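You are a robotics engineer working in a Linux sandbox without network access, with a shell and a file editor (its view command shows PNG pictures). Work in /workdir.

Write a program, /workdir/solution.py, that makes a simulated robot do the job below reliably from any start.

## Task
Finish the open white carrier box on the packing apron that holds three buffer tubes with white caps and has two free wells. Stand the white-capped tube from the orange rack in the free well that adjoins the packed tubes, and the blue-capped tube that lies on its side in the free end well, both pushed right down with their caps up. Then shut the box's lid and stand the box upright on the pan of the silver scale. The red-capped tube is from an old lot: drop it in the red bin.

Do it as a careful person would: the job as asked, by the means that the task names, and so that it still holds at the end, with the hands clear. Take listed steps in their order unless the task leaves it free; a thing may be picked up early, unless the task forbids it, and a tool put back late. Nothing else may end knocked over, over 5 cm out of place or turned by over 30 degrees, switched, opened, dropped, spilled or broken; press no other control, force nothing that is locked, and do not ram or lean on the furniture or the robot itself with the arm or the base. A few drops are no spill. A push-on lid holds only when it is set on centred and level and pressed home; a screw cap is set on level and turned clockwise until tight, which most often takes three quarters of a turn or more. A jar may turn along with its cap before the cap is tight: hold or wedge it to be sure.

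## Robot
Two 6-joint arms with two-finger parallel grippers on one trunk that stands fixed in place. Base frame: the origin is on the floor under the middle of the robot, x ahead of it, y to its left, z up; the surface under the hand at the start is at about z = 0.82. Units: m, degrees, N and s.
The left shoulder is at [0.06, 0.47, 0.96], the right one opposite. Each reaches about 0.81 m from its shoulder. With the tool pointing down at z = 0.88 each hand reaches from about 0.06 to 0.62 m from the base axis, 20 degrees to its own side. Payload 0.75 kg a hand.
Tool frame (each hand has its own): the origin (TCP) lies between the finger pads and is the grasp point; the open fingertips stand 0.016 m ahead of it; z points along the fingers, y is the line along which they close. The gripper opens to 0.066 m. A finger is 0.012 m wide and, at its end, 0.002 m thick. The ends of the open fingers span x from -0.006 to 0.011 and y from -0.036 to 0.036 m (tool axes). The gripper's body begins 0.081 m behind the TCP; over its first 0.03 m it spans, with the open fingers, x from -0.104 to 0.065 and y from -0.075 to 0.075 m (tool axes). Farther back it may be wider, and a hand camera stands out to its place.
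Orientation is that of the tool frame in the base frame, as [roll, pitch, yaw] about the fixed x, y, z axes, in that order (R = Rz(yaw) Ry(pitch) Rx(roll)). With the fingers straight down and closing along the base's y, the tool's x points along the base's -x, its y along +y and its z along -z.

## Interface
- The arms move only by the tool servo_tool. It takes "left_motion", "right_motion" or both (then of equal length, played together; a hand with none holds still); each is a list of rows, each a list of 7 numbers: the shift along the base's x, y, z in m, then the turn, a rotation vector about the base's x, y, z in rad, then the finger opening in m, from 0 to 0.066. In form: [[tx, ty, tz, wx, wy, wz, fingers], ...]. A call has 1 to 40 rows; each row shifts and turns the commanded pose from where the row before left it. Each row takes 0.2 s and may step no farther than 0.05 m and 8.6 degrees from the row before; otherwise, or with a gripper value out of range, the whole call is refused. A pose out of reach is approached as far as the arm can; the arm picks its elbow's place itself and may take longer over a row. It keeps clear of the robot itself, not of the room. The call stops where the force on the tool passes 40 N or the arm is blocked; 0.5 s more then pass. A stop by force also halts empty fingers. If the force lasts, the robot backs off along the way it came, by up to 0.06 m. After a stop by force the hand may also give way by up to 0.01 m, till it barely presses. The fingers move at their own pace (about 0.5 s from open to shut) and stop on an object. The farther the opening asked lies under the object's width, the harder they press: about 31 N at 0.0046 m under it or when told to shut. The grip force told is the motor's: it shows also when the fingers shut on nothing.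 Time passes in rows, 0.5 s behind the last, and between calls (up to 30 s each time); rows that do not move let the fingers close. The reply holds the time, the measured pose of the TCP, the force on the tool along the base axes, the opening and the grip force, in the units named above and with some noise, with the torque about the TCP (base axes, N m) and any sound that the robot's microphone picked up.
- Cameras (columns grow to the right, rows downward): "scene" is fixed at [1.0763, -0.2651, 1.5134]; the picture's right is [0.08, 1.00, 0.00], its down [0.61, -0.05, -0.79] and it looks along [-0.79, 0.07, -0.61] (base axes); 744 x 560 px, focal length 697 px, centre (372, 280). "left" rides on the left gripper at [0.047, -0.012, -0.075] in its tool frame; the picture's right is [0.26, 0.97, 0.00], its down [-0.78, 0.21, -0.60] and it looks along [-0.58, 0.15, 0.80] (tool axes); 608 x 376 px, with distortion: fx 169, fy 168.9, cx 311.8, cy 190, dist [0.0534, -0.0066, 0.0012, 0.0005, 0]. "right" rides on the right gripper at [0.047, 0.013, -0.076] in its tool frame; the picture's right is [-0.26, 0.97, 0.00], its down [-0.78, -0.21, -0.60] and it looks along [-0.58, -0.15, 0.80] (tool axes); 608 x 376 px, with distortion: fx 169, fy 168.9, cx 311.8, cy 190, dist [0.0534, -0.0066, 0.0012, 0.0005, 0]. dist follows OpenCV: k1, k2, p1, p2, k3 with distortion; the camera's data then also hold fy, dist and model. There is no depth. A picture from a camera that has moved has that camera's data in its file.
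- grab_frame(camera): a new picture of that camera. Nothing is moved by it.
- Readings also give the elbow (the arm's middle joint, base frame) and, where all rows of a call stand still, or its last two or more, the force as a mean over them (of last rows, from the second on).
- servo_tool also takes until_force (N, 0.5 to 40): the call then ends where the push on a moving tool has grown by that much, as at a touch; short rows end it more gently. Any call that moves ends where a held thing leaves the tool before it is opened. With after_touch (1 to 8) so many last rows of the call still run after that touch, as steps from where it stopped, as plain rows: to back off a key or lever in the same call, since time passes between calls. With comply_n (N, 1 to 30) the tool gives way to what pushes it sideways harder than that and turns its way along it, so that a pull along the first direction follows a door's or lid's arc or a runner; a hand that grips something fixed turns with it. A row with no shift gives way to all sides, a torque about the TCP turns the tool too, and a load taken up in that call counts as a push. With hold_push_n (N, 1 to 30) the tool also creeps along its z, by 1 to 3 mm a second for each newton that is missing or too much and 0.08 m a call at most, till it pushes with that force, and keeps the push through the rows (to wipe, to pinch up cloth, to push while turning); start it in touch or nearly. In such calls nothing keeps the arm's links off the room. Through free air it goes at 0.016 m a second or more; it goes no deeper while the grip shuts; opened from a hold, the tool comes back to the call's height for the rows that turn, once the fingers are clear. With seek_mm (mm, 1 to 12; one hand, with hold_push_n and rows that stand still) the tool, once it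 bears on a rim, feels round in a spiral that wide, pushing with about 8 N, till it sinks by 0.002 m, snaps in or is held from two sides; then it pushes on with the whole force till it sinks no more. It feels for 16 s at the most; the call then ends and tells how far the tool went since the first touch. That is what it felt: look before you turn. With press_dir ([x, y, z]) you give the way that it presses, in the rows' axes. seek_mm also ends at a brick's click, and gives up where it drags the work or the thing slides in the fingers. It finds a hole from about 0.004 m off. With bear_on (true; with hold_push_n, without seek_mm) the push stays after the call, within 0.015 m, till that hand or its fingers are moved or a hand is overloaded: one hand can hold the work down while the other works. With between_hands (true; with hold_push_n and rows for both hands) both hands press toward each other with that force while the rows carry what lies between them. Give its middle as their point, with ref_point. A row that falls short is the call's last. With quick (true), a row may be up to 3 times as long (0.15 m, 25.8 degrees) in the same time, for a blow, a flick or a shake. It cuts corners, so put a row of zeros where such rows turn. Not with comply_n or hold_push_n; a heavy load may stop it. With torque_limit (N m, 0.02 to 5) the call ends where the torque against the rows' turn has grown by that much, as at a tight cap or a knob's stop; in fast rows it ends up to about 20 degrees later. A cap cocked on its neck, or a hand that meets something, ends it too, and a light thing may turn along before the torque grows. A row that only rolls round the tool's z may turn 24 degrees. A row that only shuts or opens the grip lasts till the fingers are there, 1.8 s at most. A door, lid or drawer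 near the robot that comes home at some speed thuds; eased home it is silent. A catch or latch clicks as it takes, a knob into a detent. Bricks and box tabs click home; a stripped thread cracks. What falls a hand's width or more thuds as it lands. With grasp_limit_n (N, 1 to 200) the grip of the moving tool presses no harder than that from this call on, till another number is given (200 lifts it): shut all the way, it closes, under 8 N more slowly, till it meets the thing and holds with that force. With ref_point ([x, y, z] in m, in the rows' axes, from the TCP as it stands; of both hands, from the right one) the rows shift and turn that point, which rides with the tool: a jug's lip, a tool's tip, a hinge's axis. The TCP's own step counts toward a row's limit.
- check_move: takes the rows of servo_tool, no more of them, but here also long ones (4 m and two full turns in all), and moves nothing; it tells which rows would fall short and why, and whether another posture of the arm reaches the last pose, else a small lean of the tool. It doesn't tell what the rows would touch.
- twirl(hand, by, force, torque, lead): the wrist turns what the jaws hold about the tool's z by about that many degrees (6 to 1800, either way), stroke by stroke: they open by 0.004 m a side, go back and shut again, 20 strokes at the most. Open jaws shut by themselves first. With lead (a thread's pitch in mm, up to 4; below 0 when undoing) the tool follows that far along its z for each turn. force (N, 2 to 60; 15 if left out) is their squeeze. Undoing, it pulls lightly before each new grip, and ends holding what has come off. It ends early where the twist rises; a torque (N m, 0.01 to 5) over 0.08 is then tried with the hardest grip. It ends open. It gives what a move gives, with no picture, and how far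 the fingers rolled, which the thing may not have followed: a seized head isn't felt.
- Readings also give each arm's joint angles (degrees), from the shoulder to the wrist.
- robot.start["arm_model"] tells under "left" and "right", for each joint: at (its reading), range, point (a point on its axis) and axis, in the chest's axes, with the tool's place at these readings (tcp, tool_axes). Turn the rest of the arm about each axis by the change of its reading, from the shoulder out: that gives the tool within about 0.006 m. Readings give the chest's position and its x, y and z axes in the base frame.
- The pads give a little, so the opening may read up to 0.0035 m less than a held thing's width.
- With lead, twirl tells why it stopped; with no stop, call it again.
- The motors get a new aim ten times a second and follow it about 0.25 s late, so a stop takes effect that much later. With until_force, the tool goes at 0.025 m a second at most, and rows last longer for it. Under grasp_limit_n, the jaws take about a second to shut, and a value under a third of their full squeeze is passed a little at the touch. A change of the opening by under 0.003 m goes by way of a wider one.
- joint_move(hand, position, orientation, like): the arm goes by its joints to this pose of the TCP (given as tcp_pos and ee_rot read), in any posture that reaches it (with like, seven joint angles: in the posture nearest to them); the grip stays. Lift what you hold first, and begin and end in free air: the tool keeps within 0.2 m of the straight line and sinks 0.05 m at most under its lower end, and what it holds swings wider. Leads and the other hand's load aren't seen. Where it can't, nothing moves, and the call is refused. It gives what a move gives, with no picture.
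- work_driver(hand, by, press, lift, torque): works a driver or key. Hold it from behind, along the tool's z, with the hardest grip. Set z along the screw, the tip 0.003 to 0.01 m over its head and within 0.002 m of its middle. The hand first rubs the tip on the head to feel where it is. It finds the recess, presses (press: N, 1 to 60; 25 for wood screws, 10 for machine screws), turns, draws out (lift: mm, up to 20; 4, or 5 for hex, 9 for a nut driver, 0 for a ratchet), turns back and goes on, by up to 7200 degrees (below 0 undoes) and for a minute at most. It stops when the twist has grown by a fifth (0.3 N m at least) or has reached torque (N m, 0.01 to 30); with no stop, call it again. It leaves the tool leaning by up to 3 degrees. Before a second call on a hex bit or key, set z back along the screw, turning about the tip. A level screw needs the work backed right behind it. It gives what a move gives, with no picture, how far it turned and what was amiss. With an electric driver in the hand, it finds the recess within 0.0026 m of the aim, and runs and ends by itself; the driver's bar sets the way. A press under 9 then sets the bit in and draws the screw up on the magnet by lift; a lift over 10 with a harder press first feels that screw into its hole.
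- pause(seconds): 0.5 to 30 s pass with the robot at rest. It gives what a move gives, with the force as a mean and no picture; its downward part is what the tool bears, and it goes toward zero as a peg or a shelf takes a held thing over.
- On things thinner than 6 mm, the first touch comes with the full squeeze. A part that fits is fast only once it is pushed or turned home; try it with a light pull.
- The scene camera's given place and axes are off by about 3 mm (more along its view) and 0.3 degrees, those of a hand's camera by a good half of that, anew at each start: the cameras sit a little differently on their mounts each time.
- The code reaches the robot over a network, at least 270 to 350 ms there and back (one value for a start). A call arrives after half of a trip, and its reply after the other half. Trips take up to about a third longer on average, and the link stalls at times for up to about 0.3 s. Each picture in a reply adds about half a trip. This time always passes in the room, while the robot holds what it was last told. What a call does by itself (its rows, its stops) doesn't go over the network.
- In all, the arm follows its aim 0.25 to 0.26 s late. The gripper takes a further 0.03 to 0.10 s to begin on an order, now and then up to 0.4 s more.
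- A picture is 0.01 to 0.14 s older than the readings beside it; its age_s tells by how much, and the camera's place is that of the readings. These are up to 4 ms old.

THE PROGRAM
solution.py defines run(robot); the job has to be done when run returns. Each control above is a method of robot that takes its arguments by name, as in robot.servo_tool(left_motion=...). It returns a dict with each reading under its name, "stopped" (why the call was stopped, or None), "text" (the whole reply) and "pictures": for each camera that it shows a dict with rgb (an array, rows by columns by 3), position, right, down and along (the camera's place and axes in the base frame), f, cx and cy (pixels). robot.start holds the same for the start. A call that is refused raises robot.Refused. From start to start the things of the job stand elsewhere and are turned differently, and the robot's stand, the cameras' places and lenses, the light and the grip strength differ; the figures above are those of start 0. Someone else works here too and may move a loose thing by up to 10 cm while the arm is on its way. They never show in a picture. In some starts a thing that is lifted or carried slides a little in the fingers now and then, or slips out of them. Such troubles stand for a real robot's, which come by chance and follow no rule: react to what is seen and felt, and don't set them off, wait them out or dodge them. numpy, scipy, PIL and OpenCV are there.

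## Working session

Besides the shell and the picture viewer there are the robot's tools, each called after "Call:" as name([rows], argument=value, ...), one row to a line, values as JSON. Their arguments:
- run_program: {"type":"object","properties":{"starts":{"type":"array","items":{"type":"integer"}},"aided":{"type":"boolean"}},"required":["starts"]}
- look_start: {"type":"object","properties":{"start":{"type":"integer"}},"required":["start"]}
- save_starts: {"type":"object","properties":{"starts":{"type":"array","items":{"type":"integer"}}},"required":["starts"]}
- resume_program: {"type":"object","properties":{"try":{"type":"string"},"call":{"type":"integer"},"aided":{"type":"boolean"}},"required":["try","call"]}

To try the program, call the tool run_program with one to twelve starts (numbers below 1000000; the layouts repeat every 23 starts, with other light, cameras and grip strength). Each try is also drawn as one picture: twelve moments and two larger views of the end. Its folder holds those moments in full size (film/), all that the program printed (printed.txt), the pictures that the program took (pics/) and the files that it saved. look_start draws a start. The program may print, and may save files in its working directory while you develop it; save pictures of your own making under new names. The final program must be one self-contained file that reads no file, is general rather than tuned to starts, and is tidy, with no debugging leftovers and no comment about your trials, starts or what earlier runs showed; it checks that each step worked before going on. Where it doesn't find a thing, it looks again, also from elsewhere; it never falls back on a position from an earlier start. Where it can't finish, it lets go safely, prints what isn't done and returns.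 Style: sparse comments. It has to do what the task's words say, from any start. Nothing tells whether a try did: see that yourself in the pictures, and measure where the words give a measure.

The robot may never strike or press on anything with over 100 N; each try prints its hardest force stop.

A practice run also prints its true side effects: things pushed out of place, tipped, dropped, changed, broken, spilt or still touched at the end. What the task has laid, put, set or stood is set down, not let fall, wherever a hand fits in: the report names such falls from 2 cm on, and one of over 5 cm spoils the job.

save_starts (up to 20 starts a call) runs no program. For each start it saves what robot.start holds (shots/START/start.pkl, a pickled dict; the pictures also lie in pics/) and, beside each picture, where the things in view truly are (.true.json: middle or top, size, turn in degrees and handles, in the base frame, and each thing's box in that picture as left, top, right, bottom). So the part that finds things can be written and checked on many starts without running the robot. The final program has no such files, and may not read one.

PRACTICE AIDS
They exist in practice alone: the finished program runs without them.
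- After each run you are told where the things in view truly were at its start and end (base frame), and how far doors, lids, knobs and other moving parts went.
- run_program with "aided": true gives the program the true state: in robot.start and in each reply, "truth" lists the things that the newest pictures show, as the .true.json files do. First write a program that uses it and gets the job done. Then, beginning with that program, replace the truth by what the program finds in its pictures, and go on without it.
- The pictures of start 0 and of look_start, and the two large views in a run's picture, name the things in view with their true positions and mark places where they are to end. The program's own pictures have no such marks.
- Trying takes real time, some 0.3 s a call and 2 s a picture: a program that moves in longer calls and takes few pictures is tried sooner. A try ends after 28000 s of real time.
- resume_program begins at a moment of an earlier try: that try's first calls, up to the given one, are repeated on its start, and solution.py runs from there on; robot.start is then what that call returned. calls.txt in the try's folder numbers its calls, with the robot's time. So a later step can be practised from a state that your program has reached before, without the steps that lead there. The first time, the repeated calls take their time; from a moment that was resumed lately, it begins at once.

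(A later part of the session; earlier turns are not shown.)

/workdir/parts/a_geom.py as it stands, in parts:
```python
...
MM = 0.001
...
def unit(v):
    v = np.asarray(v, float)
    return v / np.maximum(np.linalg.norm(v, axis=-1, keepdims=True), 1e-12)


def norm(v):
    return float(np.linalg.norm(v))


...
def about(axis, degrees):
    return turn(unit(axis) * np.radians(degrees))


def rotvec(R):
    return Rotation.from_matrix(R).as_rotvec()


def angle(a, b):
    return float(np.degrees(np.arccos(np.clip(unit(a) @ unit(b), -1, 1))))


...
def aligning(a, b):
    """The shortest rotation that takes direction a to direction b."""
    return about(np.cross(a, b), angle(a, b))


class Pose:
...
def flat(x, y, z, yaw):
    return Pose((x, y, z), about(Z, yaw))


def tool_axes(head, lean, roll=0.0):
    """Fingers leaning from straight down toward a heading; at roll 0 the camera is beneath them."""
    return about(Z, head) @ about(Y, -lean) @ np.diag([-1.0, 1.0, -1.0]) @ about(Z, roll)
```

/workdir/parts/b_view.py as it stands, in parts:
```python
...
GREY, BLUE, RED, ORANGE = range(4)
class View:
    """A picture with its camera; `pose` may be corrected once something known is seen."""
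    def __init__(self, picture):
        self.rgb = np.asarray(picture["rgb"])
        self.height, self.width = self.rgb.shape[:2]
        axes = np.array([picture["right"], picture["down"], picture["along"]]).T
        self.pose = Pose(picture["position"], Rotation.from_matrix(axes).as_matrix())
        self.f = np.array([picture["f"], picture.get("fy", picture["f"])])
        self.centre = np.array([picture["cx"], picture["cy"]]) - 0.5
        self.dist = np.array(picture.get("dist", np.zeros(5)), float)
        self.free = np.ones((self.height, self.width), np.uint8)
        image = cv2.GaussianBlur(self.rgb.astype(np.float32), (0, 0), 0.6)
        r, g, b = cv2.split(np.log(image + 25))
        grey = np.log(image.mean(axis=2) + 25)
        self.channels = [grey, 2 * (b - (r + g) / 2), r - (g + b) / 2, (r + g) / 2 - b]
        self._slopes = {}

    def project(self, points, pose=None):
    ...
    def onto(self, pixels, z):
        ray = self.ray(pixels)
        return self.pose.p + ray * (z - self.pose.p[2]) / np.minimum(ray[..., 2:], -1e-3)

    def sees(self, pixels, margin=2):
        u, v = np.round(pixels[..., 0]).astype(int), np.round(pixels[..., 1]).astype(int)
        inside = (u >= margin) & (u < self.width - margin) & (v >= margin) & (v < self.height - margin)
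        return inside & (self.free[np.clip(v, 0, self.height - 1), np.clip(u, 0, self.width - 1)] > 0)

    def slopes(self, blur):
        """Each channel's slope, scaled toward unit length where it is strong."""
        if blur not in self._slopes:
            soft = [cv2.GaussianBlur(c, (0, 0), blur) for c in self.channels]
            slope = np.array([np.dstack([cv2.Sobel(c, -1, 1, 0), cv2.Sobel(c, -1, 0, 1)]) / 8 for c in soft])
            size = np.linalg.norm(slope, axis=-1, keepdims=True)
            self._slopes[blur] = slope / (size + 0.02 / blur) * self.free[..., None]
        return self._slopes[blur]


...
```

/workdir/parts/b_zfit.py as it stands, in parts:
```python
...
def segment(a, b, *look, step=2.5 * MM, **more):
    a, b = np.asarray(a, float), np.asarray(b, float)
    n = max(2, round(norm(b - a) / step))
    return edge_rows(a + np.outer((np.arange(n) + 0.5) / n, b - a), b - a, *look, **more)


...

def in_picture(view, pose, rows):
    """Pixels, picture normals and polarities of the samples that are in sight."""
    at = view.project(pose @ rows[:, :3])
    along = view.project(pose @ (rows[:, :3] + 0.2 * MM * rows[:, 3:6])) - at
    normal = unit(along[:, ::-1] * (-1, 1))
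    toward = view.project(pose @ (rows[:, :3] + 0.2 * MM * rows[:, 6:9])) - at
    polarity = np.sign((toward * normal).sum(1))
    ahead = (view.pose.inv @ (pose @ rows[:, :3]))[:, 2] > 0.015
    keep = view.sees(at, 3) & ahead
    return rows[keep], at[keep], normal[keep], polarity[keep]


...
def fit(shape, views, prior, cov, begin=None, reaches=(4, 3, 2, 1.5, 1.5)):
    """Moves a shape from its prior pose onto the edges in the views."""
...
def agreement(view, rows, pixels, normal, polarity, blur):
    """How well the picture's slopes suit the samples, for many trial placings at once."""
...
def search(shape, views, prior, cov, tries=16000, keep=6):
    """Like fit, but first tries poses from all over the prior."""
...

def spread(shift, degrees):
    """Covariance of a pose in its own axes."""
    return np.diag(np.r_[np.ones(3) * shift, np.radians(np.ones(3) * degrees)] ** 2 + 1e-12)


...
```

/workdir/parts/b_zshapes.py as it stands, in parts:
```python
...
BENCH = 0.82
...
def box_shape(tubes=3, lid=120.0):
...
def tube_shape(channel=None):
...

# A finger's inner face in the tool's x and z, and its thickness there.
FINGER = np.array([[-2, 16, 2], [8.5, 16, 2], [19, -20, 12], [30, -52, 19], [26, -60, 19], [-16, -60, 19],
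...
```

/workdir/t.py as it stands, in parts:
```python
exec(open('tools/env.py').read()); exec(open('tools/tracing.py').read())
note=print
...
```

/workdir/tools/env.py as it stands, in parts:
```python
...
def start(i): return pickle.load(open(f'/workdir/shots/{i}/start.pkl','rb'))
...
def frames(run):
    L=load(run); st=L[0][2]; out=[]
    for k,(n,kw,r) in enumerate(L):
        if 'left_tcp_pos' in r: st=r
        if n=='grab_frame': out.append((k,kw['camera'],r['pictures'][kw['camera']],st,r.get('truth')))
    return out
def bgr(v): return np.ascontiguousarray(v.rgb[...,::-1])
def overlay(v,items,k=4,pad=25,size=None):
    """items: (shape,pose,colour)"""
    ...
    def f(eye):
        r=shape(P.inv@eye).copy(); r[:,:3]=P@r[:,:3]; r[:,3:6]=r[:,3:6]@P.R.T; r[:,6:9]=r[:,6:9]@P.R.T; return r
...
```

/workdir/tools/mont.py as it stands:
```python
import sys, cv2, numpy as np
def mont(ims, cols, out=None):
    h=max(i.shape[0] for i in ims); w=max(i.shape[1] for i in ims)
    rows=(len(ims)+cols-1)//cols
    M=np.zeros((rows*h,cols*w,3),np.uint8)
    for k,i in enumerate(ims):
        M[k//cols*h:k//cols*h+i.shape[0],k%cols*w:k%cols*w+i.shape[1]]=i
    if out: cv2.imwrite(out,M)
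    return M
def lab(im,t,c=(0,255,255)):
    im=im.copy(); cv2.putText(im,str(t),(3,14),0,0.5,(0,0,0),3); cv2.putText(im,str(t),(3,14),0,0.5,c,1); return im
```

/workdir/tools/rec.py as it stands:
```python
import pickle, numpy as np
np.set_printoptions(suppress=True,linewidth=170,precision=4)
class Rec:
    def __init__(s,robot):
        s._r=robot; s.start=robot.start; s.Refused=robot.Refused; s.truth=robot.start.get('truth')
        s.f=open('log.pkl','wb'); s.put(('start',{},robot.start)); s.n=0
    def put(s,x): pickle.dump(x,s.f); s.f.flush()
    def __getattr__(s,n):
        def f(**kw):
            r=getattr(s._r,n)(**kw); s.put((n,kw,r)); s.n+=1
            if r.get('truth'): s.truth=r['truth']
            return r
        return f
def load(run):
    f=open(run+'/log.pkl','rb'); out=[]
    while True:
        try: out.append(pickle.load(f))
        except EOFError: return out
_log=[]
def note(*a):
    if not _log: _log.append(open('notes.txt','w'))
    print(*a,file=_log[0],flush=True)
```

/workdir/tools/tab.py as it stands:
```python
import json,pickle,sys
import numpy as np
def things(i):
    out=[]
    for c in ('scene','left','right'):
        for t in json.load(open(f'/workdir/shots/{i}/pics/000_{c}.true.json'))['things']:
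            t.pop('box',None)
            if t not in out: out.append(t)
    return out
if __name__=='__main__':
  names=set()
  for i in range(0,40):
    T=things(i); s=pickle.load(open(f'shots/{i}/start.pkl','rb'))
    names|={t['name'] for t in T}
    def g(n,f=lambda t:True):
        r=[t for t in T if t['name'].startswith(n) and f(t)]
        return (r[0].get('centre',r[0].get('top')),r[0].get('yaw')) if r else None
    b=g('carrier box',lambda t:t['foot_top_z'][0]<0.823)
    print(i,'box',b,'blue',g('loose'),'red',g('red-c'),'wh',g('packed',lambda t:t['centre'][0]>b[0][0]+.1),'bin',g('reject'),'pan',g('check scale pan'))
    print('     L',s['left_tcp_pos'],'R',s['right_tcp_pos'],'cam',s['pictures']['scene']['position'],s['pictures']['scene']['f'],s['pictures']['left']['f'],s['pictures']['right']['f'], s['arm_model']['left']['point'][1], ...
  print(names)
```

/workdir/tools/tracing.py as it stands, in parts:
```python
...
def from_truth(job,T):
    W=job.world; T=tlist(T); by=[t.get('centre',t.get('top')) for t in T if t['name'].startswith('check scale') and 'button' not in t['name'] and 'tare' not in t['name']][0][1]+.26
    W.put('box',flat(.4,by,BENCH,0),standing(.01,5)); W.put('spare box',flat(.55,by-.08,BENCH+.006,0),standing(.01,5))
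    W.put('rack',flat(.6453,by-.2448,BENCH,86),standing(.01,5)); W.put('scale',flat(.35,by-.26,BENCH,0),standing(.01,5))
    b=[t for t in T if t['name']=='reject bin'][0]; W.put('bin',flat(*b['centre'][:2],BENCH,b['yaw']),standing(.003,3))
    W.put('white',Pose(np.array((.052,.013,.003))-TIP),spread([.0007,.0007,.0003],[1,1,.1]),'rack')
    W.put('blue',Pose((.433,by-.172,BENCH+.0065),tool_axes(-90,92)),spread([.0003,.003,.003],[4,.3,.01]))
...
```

View /workdir/v/a.png

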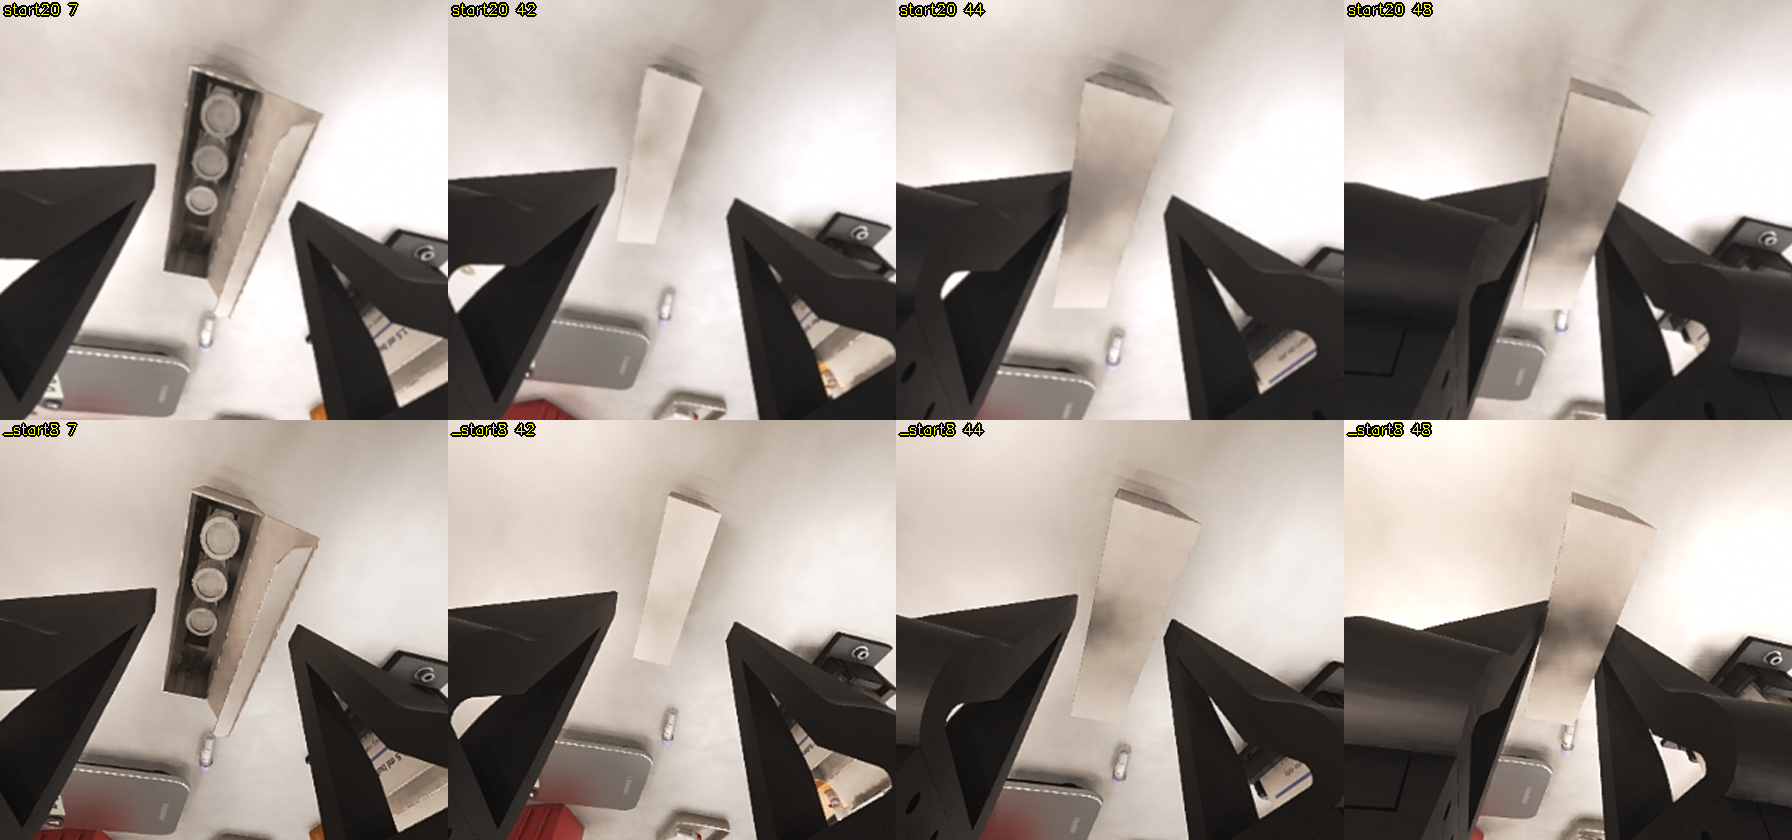

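```bash
cd /workdir && python - <<'E'
s=open('parts/b_zfit.py').read()
s=s.replace('''def in_picture(view, pose, rows):
    """Pixels, picture normals and polarities of the samples that are in sight."""
    at = view.project(pose @ rows[:, :3])
    along = view.project(pose @ (rows[:, :3] + 0.2 * MM * rows[:, 3:6])) - at
    normal = unit(along[:, ::-1] * (-1, 1))
    toward = view.project(pose @ (rows[:, :3] + 0.2 * MM * rows[:, 6:9])) - at
    polarity = np.sign((toward * normal).sum(1))
''','''def projected(view, pose, rows):
    """Pixels, picture normals and polarities of the samples."""
    points = rows[:, :3]
    at, along, toward = view.project(pose @ np.array([points, points + 0.2 * MM * rows[:, 3:6], points + 0.2 * MM * rows[:, 6:9]]))
    normal = unit((along - at)[:, ::-1] * (-1, 1))
    return at, normal, np.sign(((toward - at) * normal).sum(1))


def in_picture(view, pose, rows):
    """The samples that are in sight, and their projection."""
    at, normal, polarity = projected(view, pose, rows)
''')
s=s.replace('''def spread(shift, degrees):''','''def hunt(view, shape, rest, allowed, keep=10):
    """Fits of a shape that rests like `rest`, at any heading and any allowed place; the best first."""
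    tile, level = 2 * round(view.f[0] / 16), rest.p[2]
    shifts = np.mgrid[-tile // 2:tile // 2:2, -tile // 2:tile // 2:2].reshape(2, -1).T
    trials = []
    for centre in np.mgrid[tile // 2:view.width + tile // 2:tile, tile // 2:view.height + tile // 2:tile].reshape(2, -1).T:
        places = view.onto(centre + shifts, level)
        usable = allowed(places) & view.sees(centre + shifts)
        if not usable.any():
            continue
        middle, yaw = view.onto(centre, level), 0.0
        while yaw < 360:
            pose = Pose(middle, about(Z, yaw) @ rest.R)
            rows = shape(pose.inv @ view.pose.p)
            rows = rows[::1 + len(rows) // 70]
            at, normal, polarity = projected(view, pose, rows)
            scores = agreement(view, rows, at + shifts[usable, None], normal, polarity, 1.6) / rows[:, 10].sum()
            trials.append((scores.max(), Pose(places[usable][scores.argmax()], pose.R)))
            yaw += np.clip(280 / np.linalg.norm(at - centre, axis=1).max(), 6, 15)
    picked = []
    for _, pose in sorted(trials, key=lambda trial: -trial[0]):
        if len(picked) < keep and all(norm(pose.p - p.p) > 0.01 or norm(rotvec(pose.R @ p.R.T)) > 0.6 for p in picked):
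            picked.append(pose)
    cov = level_spread(rest, [0.003, 0.003, 0.002], [1, 1, 5])
    return sorted((search(shape, [view], pose, cov, 1200, 2) for pose in picked), key=lambda found: -found.merit)


def level_spread(pose, shift, degrees):
    """A covariance given along the base's axes, in the axes of a pose."""
    axes = np.kron(np.eye(2), pose.R)
    return axes.T @ spread(shift, degrees) @ axes


def spread(shift, degrees):''')
open('parts/b_zfit.py','w').write(s)
s=open('parts/b_zshapes.py').read()
s=s.replace('''# A finger's inner face''','''BIN = np.array([50, 70, 70]) * MM


def bin_shape(eye):
    """The outline of a red block."""
    middle, half, parts = BIN * Z / 2, BIN * (1, 1, 0.5), []
    for i, j, k in ((0, 1, 2), (1, 2, 0), (2, 0, 1)):
        along, u, v = np.diag(half)[[i, j, k]]
        for a, b in ((u, v), (u, -v), (-u, v), (-u, -v)):
            if ((eye - middle - a) @ a > 0) != ((eye - middle - b) @ b > 0):
                parts.append(segment(middle + a + b - along, middle + a + b + along, -a - b, RED, step=7 * MM))
    return np.vstack(parts)


# A finger's inner face''')
open('parts/b_zshapes.py','w').write(s)
E
cat > t3.py <<'E'
exec(open('tools/env.py').read())
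from tab import things
cv2.setNumThreads(1)
def allowed(p): return (p[:,0]>.2)&(p[:,0]<.8)&(np.abs(p[:,1])<.7)
LY=Pose((0,0,BENCH+.0065),tool_axes(0,92))
def go(i):
    s=start(i); T=things(i); v=View(s['pictures']['scene'])
    by=[t['top'] for t in T if t['name']=='check scale pan'][0][1]+.26
    b=[t for t in T if t['name']=='reject bin'][0]
    out='%2d '%i
    for name,shape,rest,true in (('box',box_shape(0),flat(0,0,BENCH,0),flat(.4,by,0,0)),('rack',rack_shape,flat(0,0,BENCH,0),flat(.6453,by-.2448,0,86)),('scale',scale_shape,flat(0,0,BENCH,0),flat(.35,by-.26,0,0)),
        ('bin',bin_shape,flat(0,0,BENCH,0),flat(*b['centre'][:2],0,b['yaw'])),('blue',tube_shape(BLUE),LY,Pose((.433,by-.172,0),tool_axes(-90,92))),('red',tube_shape(RED),Pose((0,0,.83),LY.R),Pose((.549,by-.415,0),tool_axes(-11,92)))):
        t=time.time(); F=hunt(v,shape,rest,allowed); t=time.time()-t
        ax=2 if name in('blue','red') else 0
        ok=[norm((f.pose.p-true.p)[:2])<.018 and (angle(f.pose.R[:,ax],true.R[:,ax])<15 or name in('rack','bin') and angle(f.pose.R[:,ax],true.R[:,ax])>165) for f in F]
        wrong=[f for f,o in zip(F,ok) if not o and not(name=='box' and norm(f.pose.p[:2]-(.55,by-.08))<.025)]
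        r=ok.index(True) if any(ok) else -1
        out+='| %s %d %.2f/%.2f %.0fs'%(name,r,F[r].merit if r>=0 else 0,wrong[0].merit if wrong else 0,t)
    print(out,flush=True)
for i in map(int,sys.argv[1:]): go(i)
E
export OMP_NUM_THREADS=1 OPENBLAS_NUM_THREADS=1; (timeout 560 python t3.py 0 1 2 3 4 5 6 7 8 9 10 11 > v/h1.txt & timeout 560 python t3.py 12 13 14 15 16 17 18 19 20 21 22 23 > v/h2.txt; wait); cat v/h1.txt v/h2.txt
```

```text
 0 | box 0 0.78/0.52 18s| rack 0 0.79/0.50 17s| scale 0 0.63/0.42 20s| bin 0 0.41/0.34 12s| blue 1 0.58/0.59 9s| red 0 0.68/0.57 9s
 1 | box -1 0.00/0.60 19s| rack 0 0.76/0.33 18s| scale 0 0.69/0.56 20s| bin 0 0.34/0.32 16s| blue -1 0.00/0.68 12s| red 1 0.61/0.62 13s
 2 | box -1 0.00/0.65 20s| rack 0 0.74/0.39 18s| scale -1 0.00/0.57 22s| bin 0 0.39/0.34 16s| blue -1 0.00/0.70 8s| red 3 0.57/0.63 8s
 3 | box -1 0.00/0.62 23s| rack 0 0.78/0.55 20s| scale 0 0.76/0.54 22s| bin 0 0.35/0.31 15s| blue 2 0.60/0.64 9s| red 0 0.74/0.61 9s
 4 | box -1 0.00/0.63 16s| rack 0 0.65/0.29 15s| scale 0 0.75/0.52 19s| bin 2 0.32/0.35 13s| blue 6 0.53/0.64 9s| red 0 0.78/0.54 8s
12 | box 0 0.74/0.49 19s| rack 0 0.69/0.46 20s| scale 0 0.75/0.58 19s| bin 0 0.45/0.40 11s| blue -1 0.00/0.57 9s| red -1 0.00/0.53 10s
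13 | box -1 0.00/0.67 17s| rack 0 0.65/0.44 14s| scale 0 0.77/0.54 19s| bin 2 0.35/0.38 13s| blue 0 0.65/0.65 10s| red 0 0.74/0.62 12s
14 | box -1 0.00/0.59 23s| rack 0 0.73/0.39 17s| scale 0 0.80/0.60 22s| bin 0 0.34/0.32 14s| blue 3 0.60/0.65 9s| red 0 0.82/0.58 9s
15 | box -1 0.00/0.58 15s| rack 0 0.64/0.33 15s| scale 0 0.79/0.57 16s| bin 2 0.37/0.43 13s| blue 0 0.64/0.63 6s| red 0 0.76/0.55 6s
16 | box 0 0.78/0.68 19s| rack 0 0.58/0.31 16s| scale 0 0.76/0.45 17s| bin 0 0.38/0.31 15s| blue 1 0.63/0.65 10s| red 0 0.72/0.56 10s
17 | box -1 0.00/0.69 23s| rack 0 0.74/0.42 24s| scale 0 0.67/0.48 26s| bin 2 0.37/0.38 18s| blue -1 0.00/0.59 9s| red 0 0.75/0.58 9s
```

```bash
cd /workdir && python - <<'E'
exec(open('tools/env.py').read())
from tab import things
ims=[]
for i in range(24):
    s=start(i); T=things(i); v=View(s['pictures']['scene'])
    by=[t['top'] for t in T if t['name']=='check scale pan'][0][1]+.26
    c=v.project(np.array([.45,by-.09,.84])); 
    M=np.array([[1.5,0,150-1.5*c[0]],[0,1.5,135-1.5*c[1]]])
    ims.append(lab(cv2.warpAffine(bgr(v),M,(300,270),flags=cv2.INTER_CUBIC),str(i)))
mont(ims,6,'v/a.png')
E
```

```text
(no output)
```

View /workdir/v/a.png

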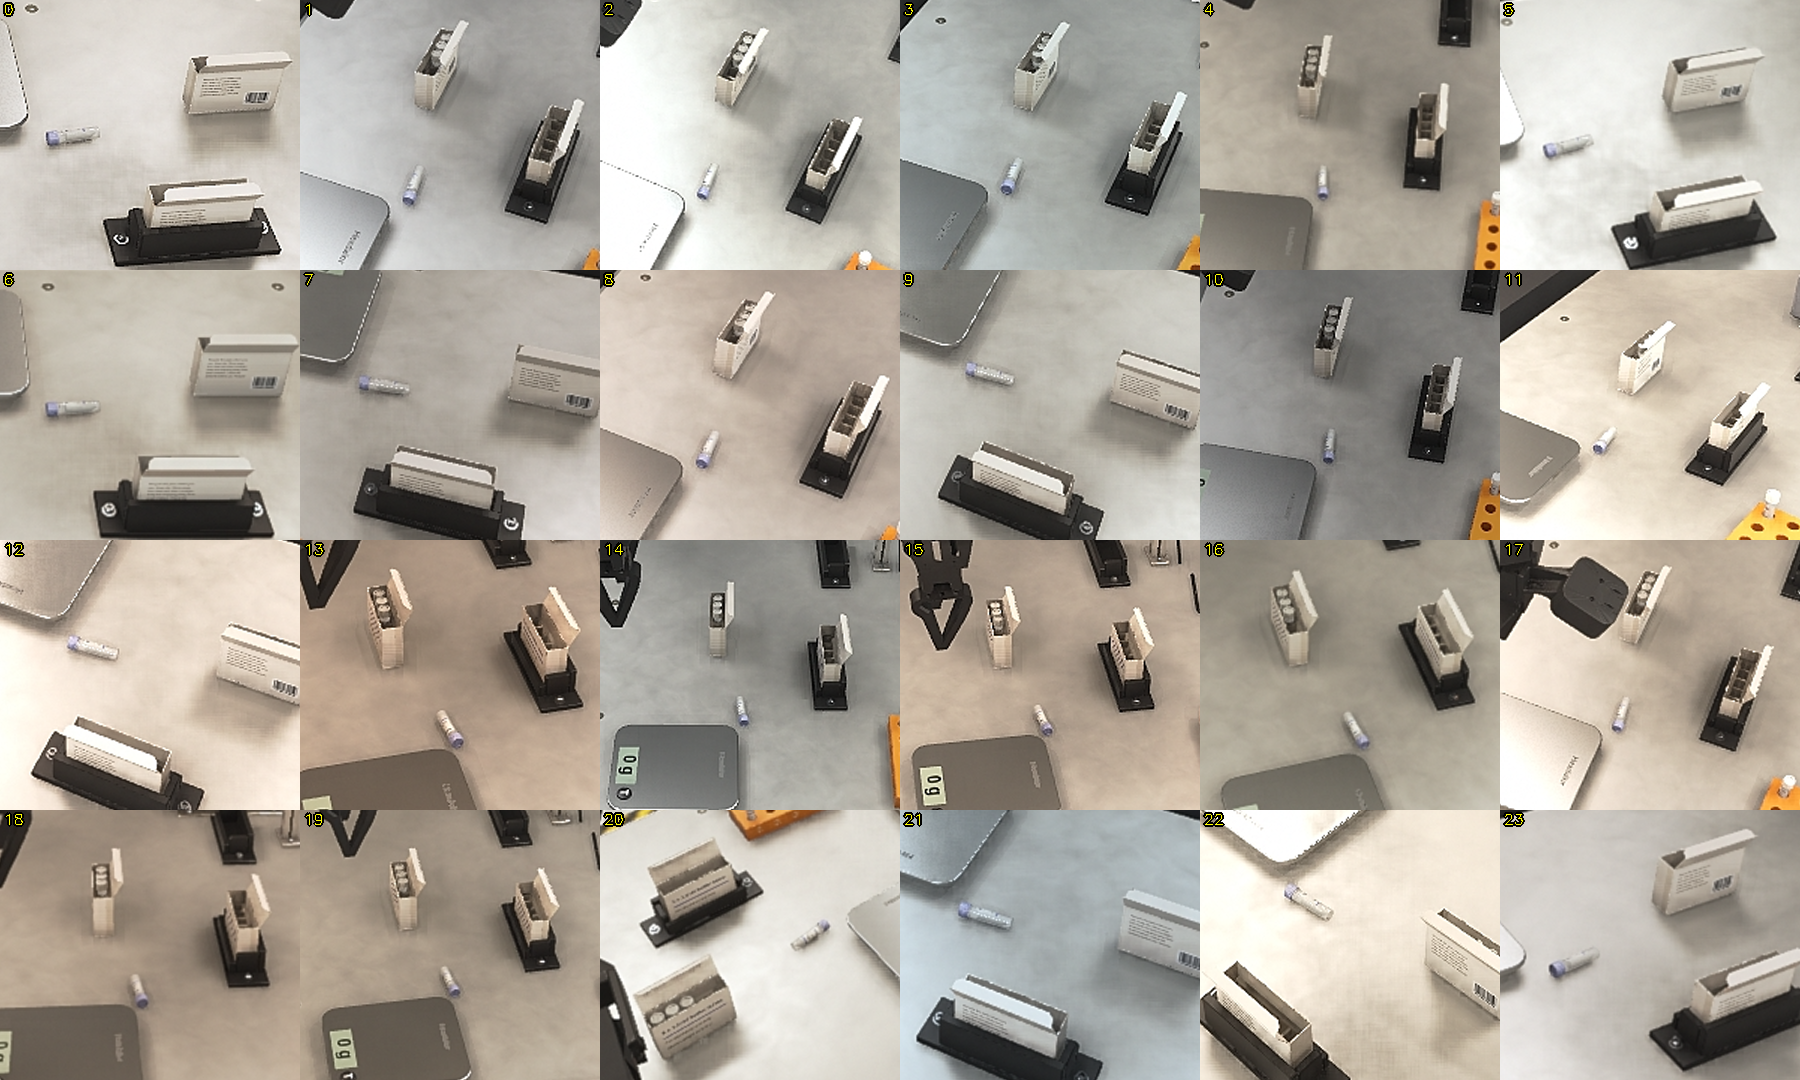

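```bash
cd /workdir && python - <<'E'
exec(open('tools/env.py').read())
from tab import things
ims=[]
for i in range(18):
    s=start(i); T=things(i); v=View(s['pictures']['scene'])
    b=[t for t in T if t['name']=='reject bin'][0]; P=flat(*b['centre'][:2],BENCH,b['yaw'])
    im=overlay(v,[(bin_shape,P,(0,255,0)),(lambda e:segment((0,0,.07),(.05,0,.07)),P,(255,0,0))],size=300,pad=10)
    ims.append(lab(im,f"{i} {b['yaw']}"))
mont(ims,6,'v/a.png')
for i in range(40):
    s=start(i); T=things(i); v=View(s['pictures']['scene'])
    by=[t['top'] for t in T if t['name']=='check scale pan'][0][1]+.26
    out=[]
    for ch,p in ((BLUE,(.433,by-.172,.8265)),(RED,(.549,by-.415,.83))):
        c=cv2.GaussianBlur(v.channels[ch],(0,0),1.5); u,w=np.round(v.project(np.array(p))).astype(int)
        out+=[c[w-6:w+7,u-6:u+7].max()-np.median(c[max(w-25,0):w+25,u-25:u+25]), np.median(c[max(w-25,0):w+25,u-25:u+25]),np.median(c)]
    print(i,np.round(out,2),end=' ')
    if i%2: print()
E
```

```text
0 [ 0.33 -0.08 -0.08  0.8   0.13  0.04] 1 [ 0.3  -0.01 -0.01  0.78  0.02  0.  ] 
2 [ 0.31 -0.05 -0.03  0.7   0.03  0.  ] 3 [ 0.4  -0.    0.03  0.8   0.04 -0.03] 
4 [ 0.39 -0.2  -0.13  0.69  0.12  0.05] 5 [ 0.27 -0.03 -0.04  0.81  0.09  0.01] 
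6 [ 0.45 -0.19 -0.13  0.75  0.14  0.06] 7 [ 0.36 -0.14 -0.08  0.73  0.07  0.04] 
8 [ 0.44 -0.19 -0.14  0.78  0.13  0.08] 9 [ 0.32 -0.11 -0.06  0.67  0.01  0.02] 
10 [ 0.35 -0.05 -0.03  0.73  0.06  0.01] 11 [ 0.38 -0.2  -0.17  0.74  0.12  0.08] 
12 [ 0.33 -0.2  -0.17  0.68  0.01  0.09] 13 [ 0.46 -0.34 -0.3   0.72  0.21  0.15] 
14 [ 0.35 -0.07 -0.04  0.69  0.07  0.01] 15 [ 0.42 -0.29 -0.22  0.63  0.18  0.11] 
16 [ 0.4  -0.21 -0.15  0.66  0.11  0.06] 17 [ 0.36 -0.24 -0.2   0.68  0.16  0.1 ] 
18 [ 0.43 -0.31 -0.24  0.7   0.2   0.12] 19 [ 0.41 -0.27 -0.22  0.61  0.17  0.1 ] 
20 [ 0.16 -0.08 -0.13  0.27  0.05  0.06] 21 [ 0.31  0.07  0.11  0.65 -0.05 -0.07] 
22 [ 0.23 -0.16 -0.18  0.59  0.1   0.08] 23 [ 0.33 -0.06 -0.06  0.81  0.1   0.03] 
24 [ 0.44 -0.28 -0.24  0.73  0.13  0.1 ] 25 [ 0.47 -0.2  -0.13  0.77  0.14  0.06] 
26 [ 0.29 -0.08 -0.05  0.61  0.04  0.02] 27 [ 0.4  -0.11 -0.07  0.71  0.08  0.02] 
28 [ 0.39 -0.39 -0.32  0.65  0.24  0.17] 29 [ 0.45 -0.28 -0.22  0.66  0.19  0.11] 
30 [ 0.4  -0.43 -0.39  0.58  0.22  0.18] 31 [ 0.29 -0.1  -0.12  0.8   0.04  0.04] 
32 [ 0.31 -0.14 -0.12  0.84  0.11  0.05] 33 [ 0.35 -0.22 -0.21  0.75  0.17  0.09] 
34 [ 0.29 -0.22 -0.32  0.7   0.27  0.17] 35 [ 0.39 -0.27 -0.2   0.74  0.15  0.1 ] 
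36 [ 0.43 -0.24 -0.18  0.71  0.13  0.07] 37 [ 0.27 -0.19 -0.22  0.81  0.19  0.1 ] 
38 [ 0.44 -0.29 -0.23  0.7   0.19  0.12] 39 [ 0.29 -0.17 -0.2   0.69  0.05  0.08] 
```

View /workdir/v/a.png

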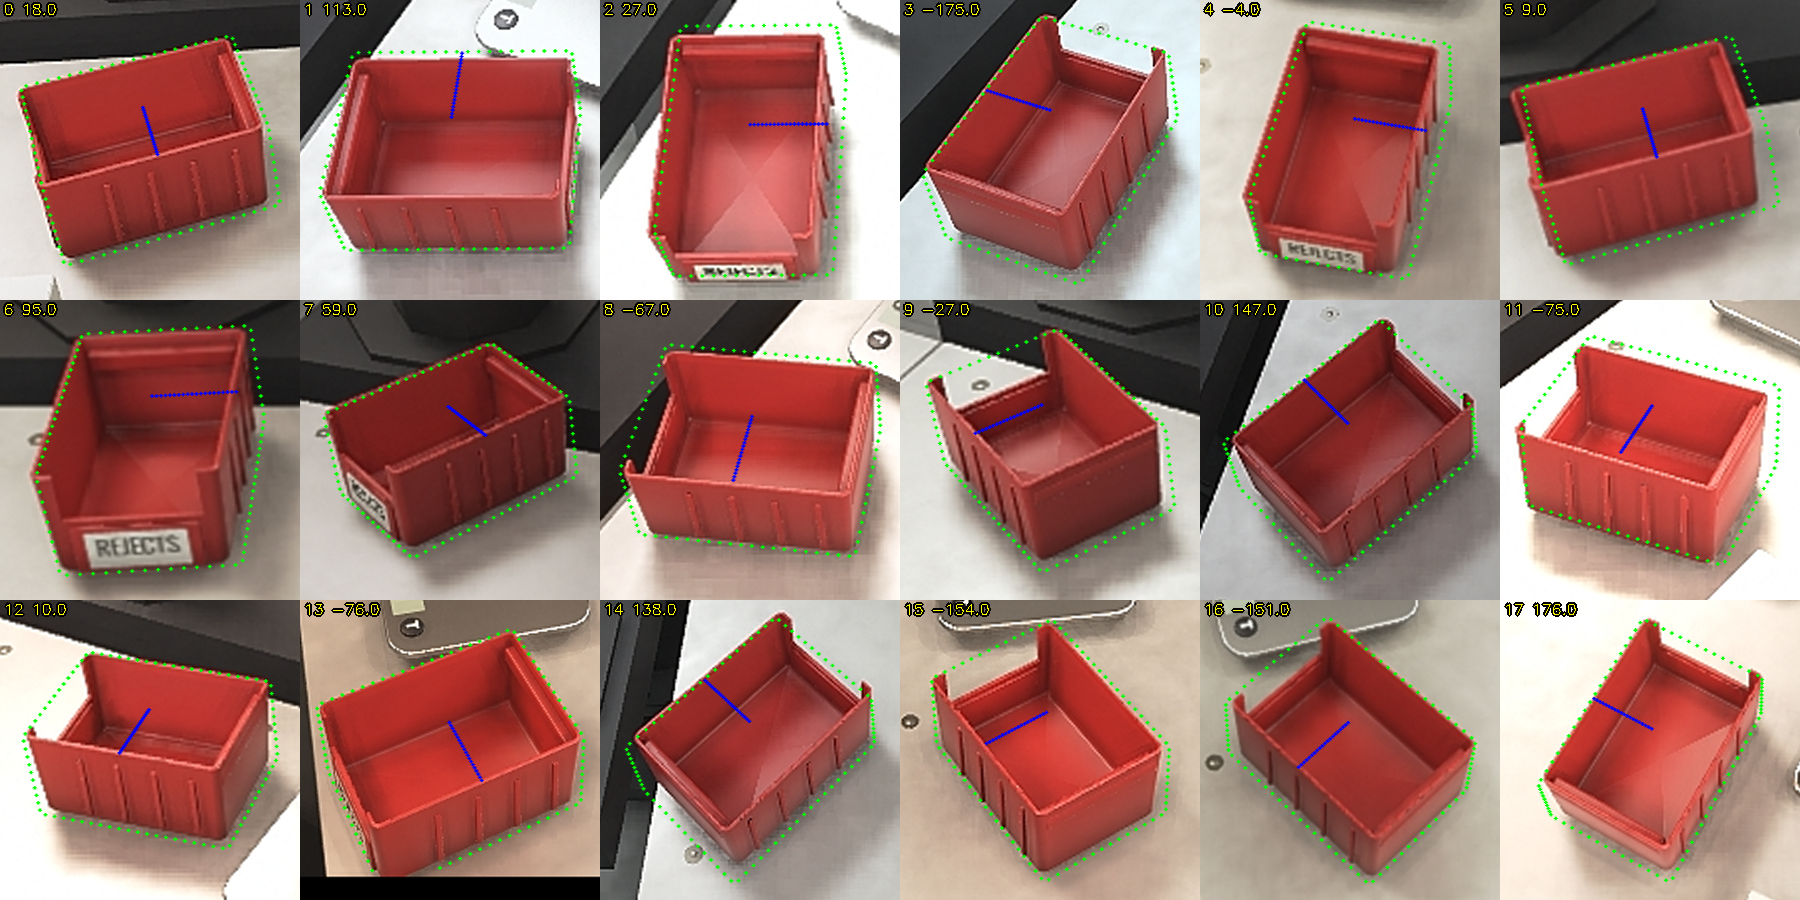

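```bash
cd /workdir && python - <<'E'
import re
s=open('parts/b_zshapes.py').read()
a=s.index('BIN = np.array'); b=s.index("# A finger's inner face")
s=s[:a]+'''# The bin's frame: y away from its low end.
BIN = np.array([(i * x, j * y, z) for x, y, z in ((44, 63, 0), (47.5, 67, 70)) for i in (-1, 1) for j in (-1, 1)]) * MM


def bin_shape(eye):
    middle = BIN.mean(0)
    sight = (BIN - eye) @ aligning(Z, middle - eye)
    outline = BIN[cv2.convexHull((sight[:, :2] / sight[:, 2:]).astype(np.float32), returnPoints=False)[:, 0]]
    return np.vstack([segment(a, b, 2 * middle - a - b, RED, step=7 * MM) for a, b in zip(outline, np.roll(outline, 1, 0))
                      if min(a[2], b[2]) == 0 or max(a[1], b[1]) > 0])


'''+s[b:]
open('parts/b_zshapes.py','w').write(s)
s=open('parts/b_view.py').read()
s=s.replace("r - (g + b) / 2, (r + g) / 2 - b]","r - g - np.abs(g - b), (r + g) / 2 - b]")
open('parts/b_view.py','w').write(s)
E
cat > t.py <<'E'
exec(open('tools/env.py').read())
from tab import things
import scipy.optimize as so
D=[]
for i in range(0,23,2):
    s=start(i); T=things(i); v=View(s['pictures']['scene'])
    b=[t for t in T if t['name']=='reject bin'][0]; P=flat(*b['centre'][:2],BENCH,b['yaw'])
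    P=search(bin_shape,[v],P,spread([.004,.004,.003],[.3,.3,1]),2000,3).pose; D.append((v,P))
def f(p):
    global BIN
    BIN=np.array([(i * x, j * y, z) for x, y, z in ((p[0], p[1], 0), (p[2], p[3], p[4])) for i in (-1, 1) for j in (-1, 1)]) * MM
    return -np.mean([fit(bin_shape,[v],P,spread([.003,.003,.002],[.3,.3,1])).score for v,P in D])
p=np.array([44,63,47.5,67,70.]); best=f(p); print(best)
for step in (2,1,1,.5):
  for k in range(5):
    for sg in (1,-1):
        while True:
            q=p.copy(); q[k]+=sg*step; c=f(q)
            if c<best: p,best=q,c
            else: break
  print(p,best)
E
python t.py
```

```text
-0.6132580831852541
[46.  65.  47.5 69.  68. ] -0.6609358475489892
[46.  65.  48.5 67.  67. ] -0.6897445739946885
[46.  65.  48.5 67.  67. ] -0.6897445739946885
[46.  65.  48.5 67.5 67.5] -0.6913845300715508
```

```bash
cd /workdir && python - <<'E'
s=open('parts/b_zshapes.py').read()
s=s.replace("((44, 63, 0), (47.5, 67, 70))","((46, 65, 0), (48.5, 67.5, 68))")
open('parts/b_zshapes.py','w').write(s)
s=open('parts/b_zfit.py').read()
a=s.index('def hunt('); b=s.index('def level_spread')
s=s[:a]+'''def clutter(view, shape, pose):
    """How busy the picture is right around a shape, from 0 to 1."""
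    inside = np.zeros_like(view.free)
    at = projected(view, pose, shape(pose.inv @ view.pose.p))[0]
    cv2.fillConvexPoly(inside, cv2.convexHull(np.round(at).astype(np.int32)), 1)
    apart = cv2.distanceTransform(1 - inside, cv2.DIST_L2, 3)
    around = view.slopes(1.6)[GREY][(apart > 4) & (apart < 14) & (view.free > 0)]
    return float((around ** 2).sum() / max(len(around), 1))


def hunt(view, shape, rest, spot, pixels, keep=8):
    """Fits of a shape that rests like `rest` at any heading, with a spot of it at one of the pixels; best first."""
    level, trials = (rest @ spot)[2], []
    tiles = (pixels // (view.f[0] / 8)) @ (1000, 1)
    for tile in np.unique(tiles):
        choices = pixels[tiles == tile]
        centre, yaw = choices.mean(0), 0.0
        middle, places = view.onto(centre, level), view.onto(choices, level)
        while yaw < 360:
            R = about(Z, yaw) @ rest.R
            pose = Pose(middle - R @ spot, R)
            rows = shape(pose.inv @ view.pose.p)
            rows = rows[::1 + len(rows) // 70]
            at, normal, polarity = projected(view, pose, rows)
            scores = agreement(view, rows, at + (choices - centre)[:, None], normal, polarity, 1.6) / rows[:, 10].sum()
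            trials.append((scores.max(), Pose(places[scores.argmax()] - R @ spot, R)))
            yaw += np.clip(500 / np.ptp(at, axis=0).max(), 5, 15)
    picked = []
    for _, pose in sorted(trials, key=lambda trial: -trial[0]):
        if len(picked) < 4 * keep and all(norm(pose.p - p.p) > 0.01 or norm(rotvec(pose.R @ p.R.T)) > 0.6 for p in picked):
            picked.append(pose)
    cov = level_spread(rest, [0.003, 0.003, 0.002], [1, 1, 5])

    def ranked(fits):
        for found in fits:
            found.merit -= 0.4 * clutter(view, shape, found.pose)
        return sorted(fits, key=lambda found: -found.merit)

    fits = ranked([fit(shape, [view], pose, cov, reaches=(3, 2, 1.5)) for pose in picked])
    return ranked([search(shape, [view], found.pose, cov, 1200, 2) for found in fits[:keep]])


'''+s[b:]
open('parts/b_zfit.py','w').write(s)
s=open('parts/b_view.py').read()
s=s.replace('''    def slopes(self, blur):''','''    def spots(self, channel, size, contrast):
        """Every other pixel in patches under a size that stand out in a channel; darker ones if the contrast is negative."""
        image = cv2.GaussianBlur(self.channels[channel], (0, 0), 1) * np.sign(contrast)
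        raised = cv2.morphologyEx(image, cv2.MORPH_TOPHAT, np.ones((size, size), np.uint8))
        return 2.0 * np.argwhere(((raised > abs(contrast)) & (self.free > 0))[::2, ::2])[:, ::-1]

    def slopes(self, blur):''')
open('parts/b_view.py','w').write(s)
E
cat > t3.py <<'E'
exec(open('tools/env.py').read())
from tab import things
cv2.setNumThreads(1)
def allowed(p): return (p[:,0]>.2)&(p[:,0]<.76)&(np.abs(p[:,1])<.65)
LY=Pose((0,0,BENCH+.0065),tool_axes(0,92)); UP=flat(0,0,BENCH,0)
def go(i,cam,names):
    s=start(i); T=things(i); v=View(s['pictures'][cam])
    by=[t['top'] for t in T if t['name']=='check scale pan'][0][1]+.26
    b=[t for t in T if t['name']=='reject bin'][0]
    out='%2d %s'%(i,cam[0])
    for name,shape,rest,spot,cue,true in (('box',box_shape(3),UP,(0,0,.049),(GREY,25,.25),flat(.4,by,0,0)),('rack',rack_shape,UP,(0,0,.022),(ORANGE,151,.5),flat(.6453,by-.2448,0,86)),('scale',scale_shape,UP,(-.058,-.045,.02),(GREY,31,-.3),flat(.35,by-.26,0,0)),
        ('bin',bin_shape,UP,(0,0,.035),(RED,201,.4),flat(*b['centre'][:2],0,b['yaw'])),('blue',tube_shape(BLUE),LY,(0,0,0),(BLUE,25,.14),Pose((.433,by-.172,0),tool_axes(-90,92))),('red',tube_shape(RED),Pose((0,0,.83),LY.R),(0,0,0),(RED,25,.2),Pose((.549,by-.415,0),tool_axes(-11,92)))):
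        if name not in names: continue
        t=time.time(); px=v.spots(*cue); px=px[allowed(v.onto(px,(rest@spot)[2]))] if len(px) else px
        F=hunt(v,shape,rest,np.array(spot),px); t=time.time()-t
        ax=2 if name in('blue','red') else 0
        ok=[norm((f.pose.p-true.p)[:2])<(.018 if cam=='scene' else .05) and (angle(f.pose.R[:,ax],true.R[:,ax])<20 or name in('rack','bin') and angle(f.pose.R[:,ax],true.R[:,ax])>160) for f in F]
        wrong=[f for f,o in zip(F,ok) if not o and not(name=='box' and norm(f.pose.p[:2]-(.55,by-.08))<.025)]
        r=ok.index(True) if any(ok) else -1
        out+='| %s %d %.2f/%.2f %.0fs'%(name,r,F[r].merit if r>=0 else 0,wrong[0].merit if wrong else 0,t)
    print(out,flush=True)
for i in map(int,sys.argv[3:]): go(i,sys.argv[1],sys.argv[2].split(','))
E
export OMP_NUM_THREADS=1 OPENBLAS_NUM_THREADS=1; N=rack,scale,bin,blue,red; (timeout 560 python t3.py scene $N 0 1 2 3 4 5 6 7 8 9 10 11 > v/h1.txt & timeout 560 python t3.py scene $N 12 13 14 15 16 17 18 19 20 21 22 23 > v/h2.txt; wait); cat v/h1.txt v/h2.txt
```

```text
 0 s| rack 0 0.78/0.53 5s| scale -1 0.00/0.47 9s| bin 0 0.56/0.31 3s| blue 0 0.55/0.49 2s| red 0 0.53/0.36 2s
 1 s| rack 0 0.67/0.37 5s| scale 0 0.57/0.39 10s| bin 0 0.68/0.29 4s| blue 0 0.49/0.48 2s| red 0 0.49/0.43 2s
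 2 s| rack 0 0.66/0.34 4s| scale -1 0.00/0.43 7s| bin 0 0.50/0.28 3s| blue 0 0.51/0.39 2s| red 0 0.43/0.39 2s
 3 s| rack 0 0.68/0.36 6s| scale 0 0.66/0.42 9s| bin 0 0.69/0.34 4s| blue 0 0.55/0.43 2s| red 0 0.61/0.45 2s
 4 s| rack 0 0.59/0.17 4s| scale 0 0.62/0.34 7s| bin 0 0.54/0.31 5s| blue 1 0.45/0.50 3s| red 0 0.67/0.41 2s
 5 s| rack 0 0.52/0.38 4s| scale -1 0.00/0.36 11s| bin 0 0.47/0.24 3s| blue 0 0.40/0.35 2s| red 0 0.52/0.41 2s
 6 s| rack 0 0.71/0.48 4s| scale 0 0.57/0.38 8s| bin 0 0.43/0.35 2s| blue 0 0.47/0.41 2s| red 0 0.44/0.41 2s
 7 s| rack 0 0.60/0.36 3s| scale 0 0.62/0.34 8s| bin 0 0.53/0.26 3s| blue 0 0.54/0.42 2s| red -1 0.00/0.33 2s
 8 s| rack 0 0.64/0.35 5s| scale 0 0.57/0.38 8s| bin 0 0.58/0.30 3s| blue 0 0.51/0.48 2s| red 0 0.56/0.46 2s
 9 s| rack 0 0.56/0.30 4s| scale 0 0.66/0.36 7s| bin 0 0.59/0.27 3s| blue 0 0.51/0.35 2s| red 1 0.41/0.52 2s
10 s| rack 0 0.65/0.17 3s| scale 0 0.63/0.36 5s| bin 0 0.64/0.25 3s| blue 1 0.48/0.50 2s| red 0 0.69/0.43 2s
11 s| rack 0 0.61/0.33 4s| scale 0 0.64/0.46 6s| bin 0 0.72/0.30 3s| blue 1 0.53/0.54 2s| red 0 0.41/0.38 1s
12 s| rack -1 0.00/0.41 4s| scale 0 0.61/0.39 11s| bin 0 0.68/0.36 3s| blue 0 0.51/0.48 3s| red 6 0.31/0.38 2s
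13 s| rack 0 0.51/0.21 5s| scale 0 0.65/0.36 8s| bin 0 0.63/0.28 4s| blue 0 0.60/0.43 3s| red 0 0.59/0.42 3s
14 s| rack 0 0.62/0.38 5s| scale 0 0.65/0.41 7s| bin 0 0.62/0.28 6s| blue 0 0.51/0.42 2s| red 0 0.71/0.43 2s
15 s| rack 0 0.54/0.19 5s| scale 0 0.69/0.35 7s| bin 0 0.66/0.24 5s| blue 0 0.56/0.49 2s| red 0 0.67/0.40 2s
16 s| rack 0 0.46/0.20 4s| scale 0 0.65/0.30 9s| bin 0 0.60/0.26 5s| blue 0 0.57/0.35 2s| red 0 0.57/0.31 2s
17 s| rack 0 0.65/0.43 6s| scale 0 0.56/0.31 10s| bin 0 0.61/0.30 5s| blue 1 0.49/0.51 3s| red 0 0.60/0.40 2s
18 s| rack 0 0.42/0.20 5s| scale 0 0.64/0.27 7s| bin 0 0.63/0.36 5s| blue 0 0.49/0.47 3s| red 0 0.68/0.36 3s
19 s| rack 0 0.51/0.21 4s| scale 0 0.63/0.37 5s| bin 0 0.69/0.29 4s| blue 0 0.57/0.41 2s| red 0 0.65/0.42 1s
20 s| rack 0 0.41/0.24 3s| scale -1 0.00/0.34 6s| bin 0 0.62/0.44 2s| blue 0 0.44/0.36 2s| red -1 0.00/0.52 1s
21 s| rack -1 0.00/0.27 2s| scale -1 0.00/0.35 7s| bin 0 0.51/0.32 2s| blue 0 0.49/0.41 2s| red 0 0.42/0.40 1s
22 s| rack 0 0.71/0.53 3s| scale 0 0.55/0.34 7s| bin 0 0.62/0.39 2s| blue 0 0.52/0.41 2s| red 0 0.48/0.43 1s
23 s| rack 0 0.45/0.31 4s| scale 0 0.57/0.32 6s| bin 0 0.58/0.28 3s| blue 2 0.37/0.50 2s| red 1 0.34/0.40 2s
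```

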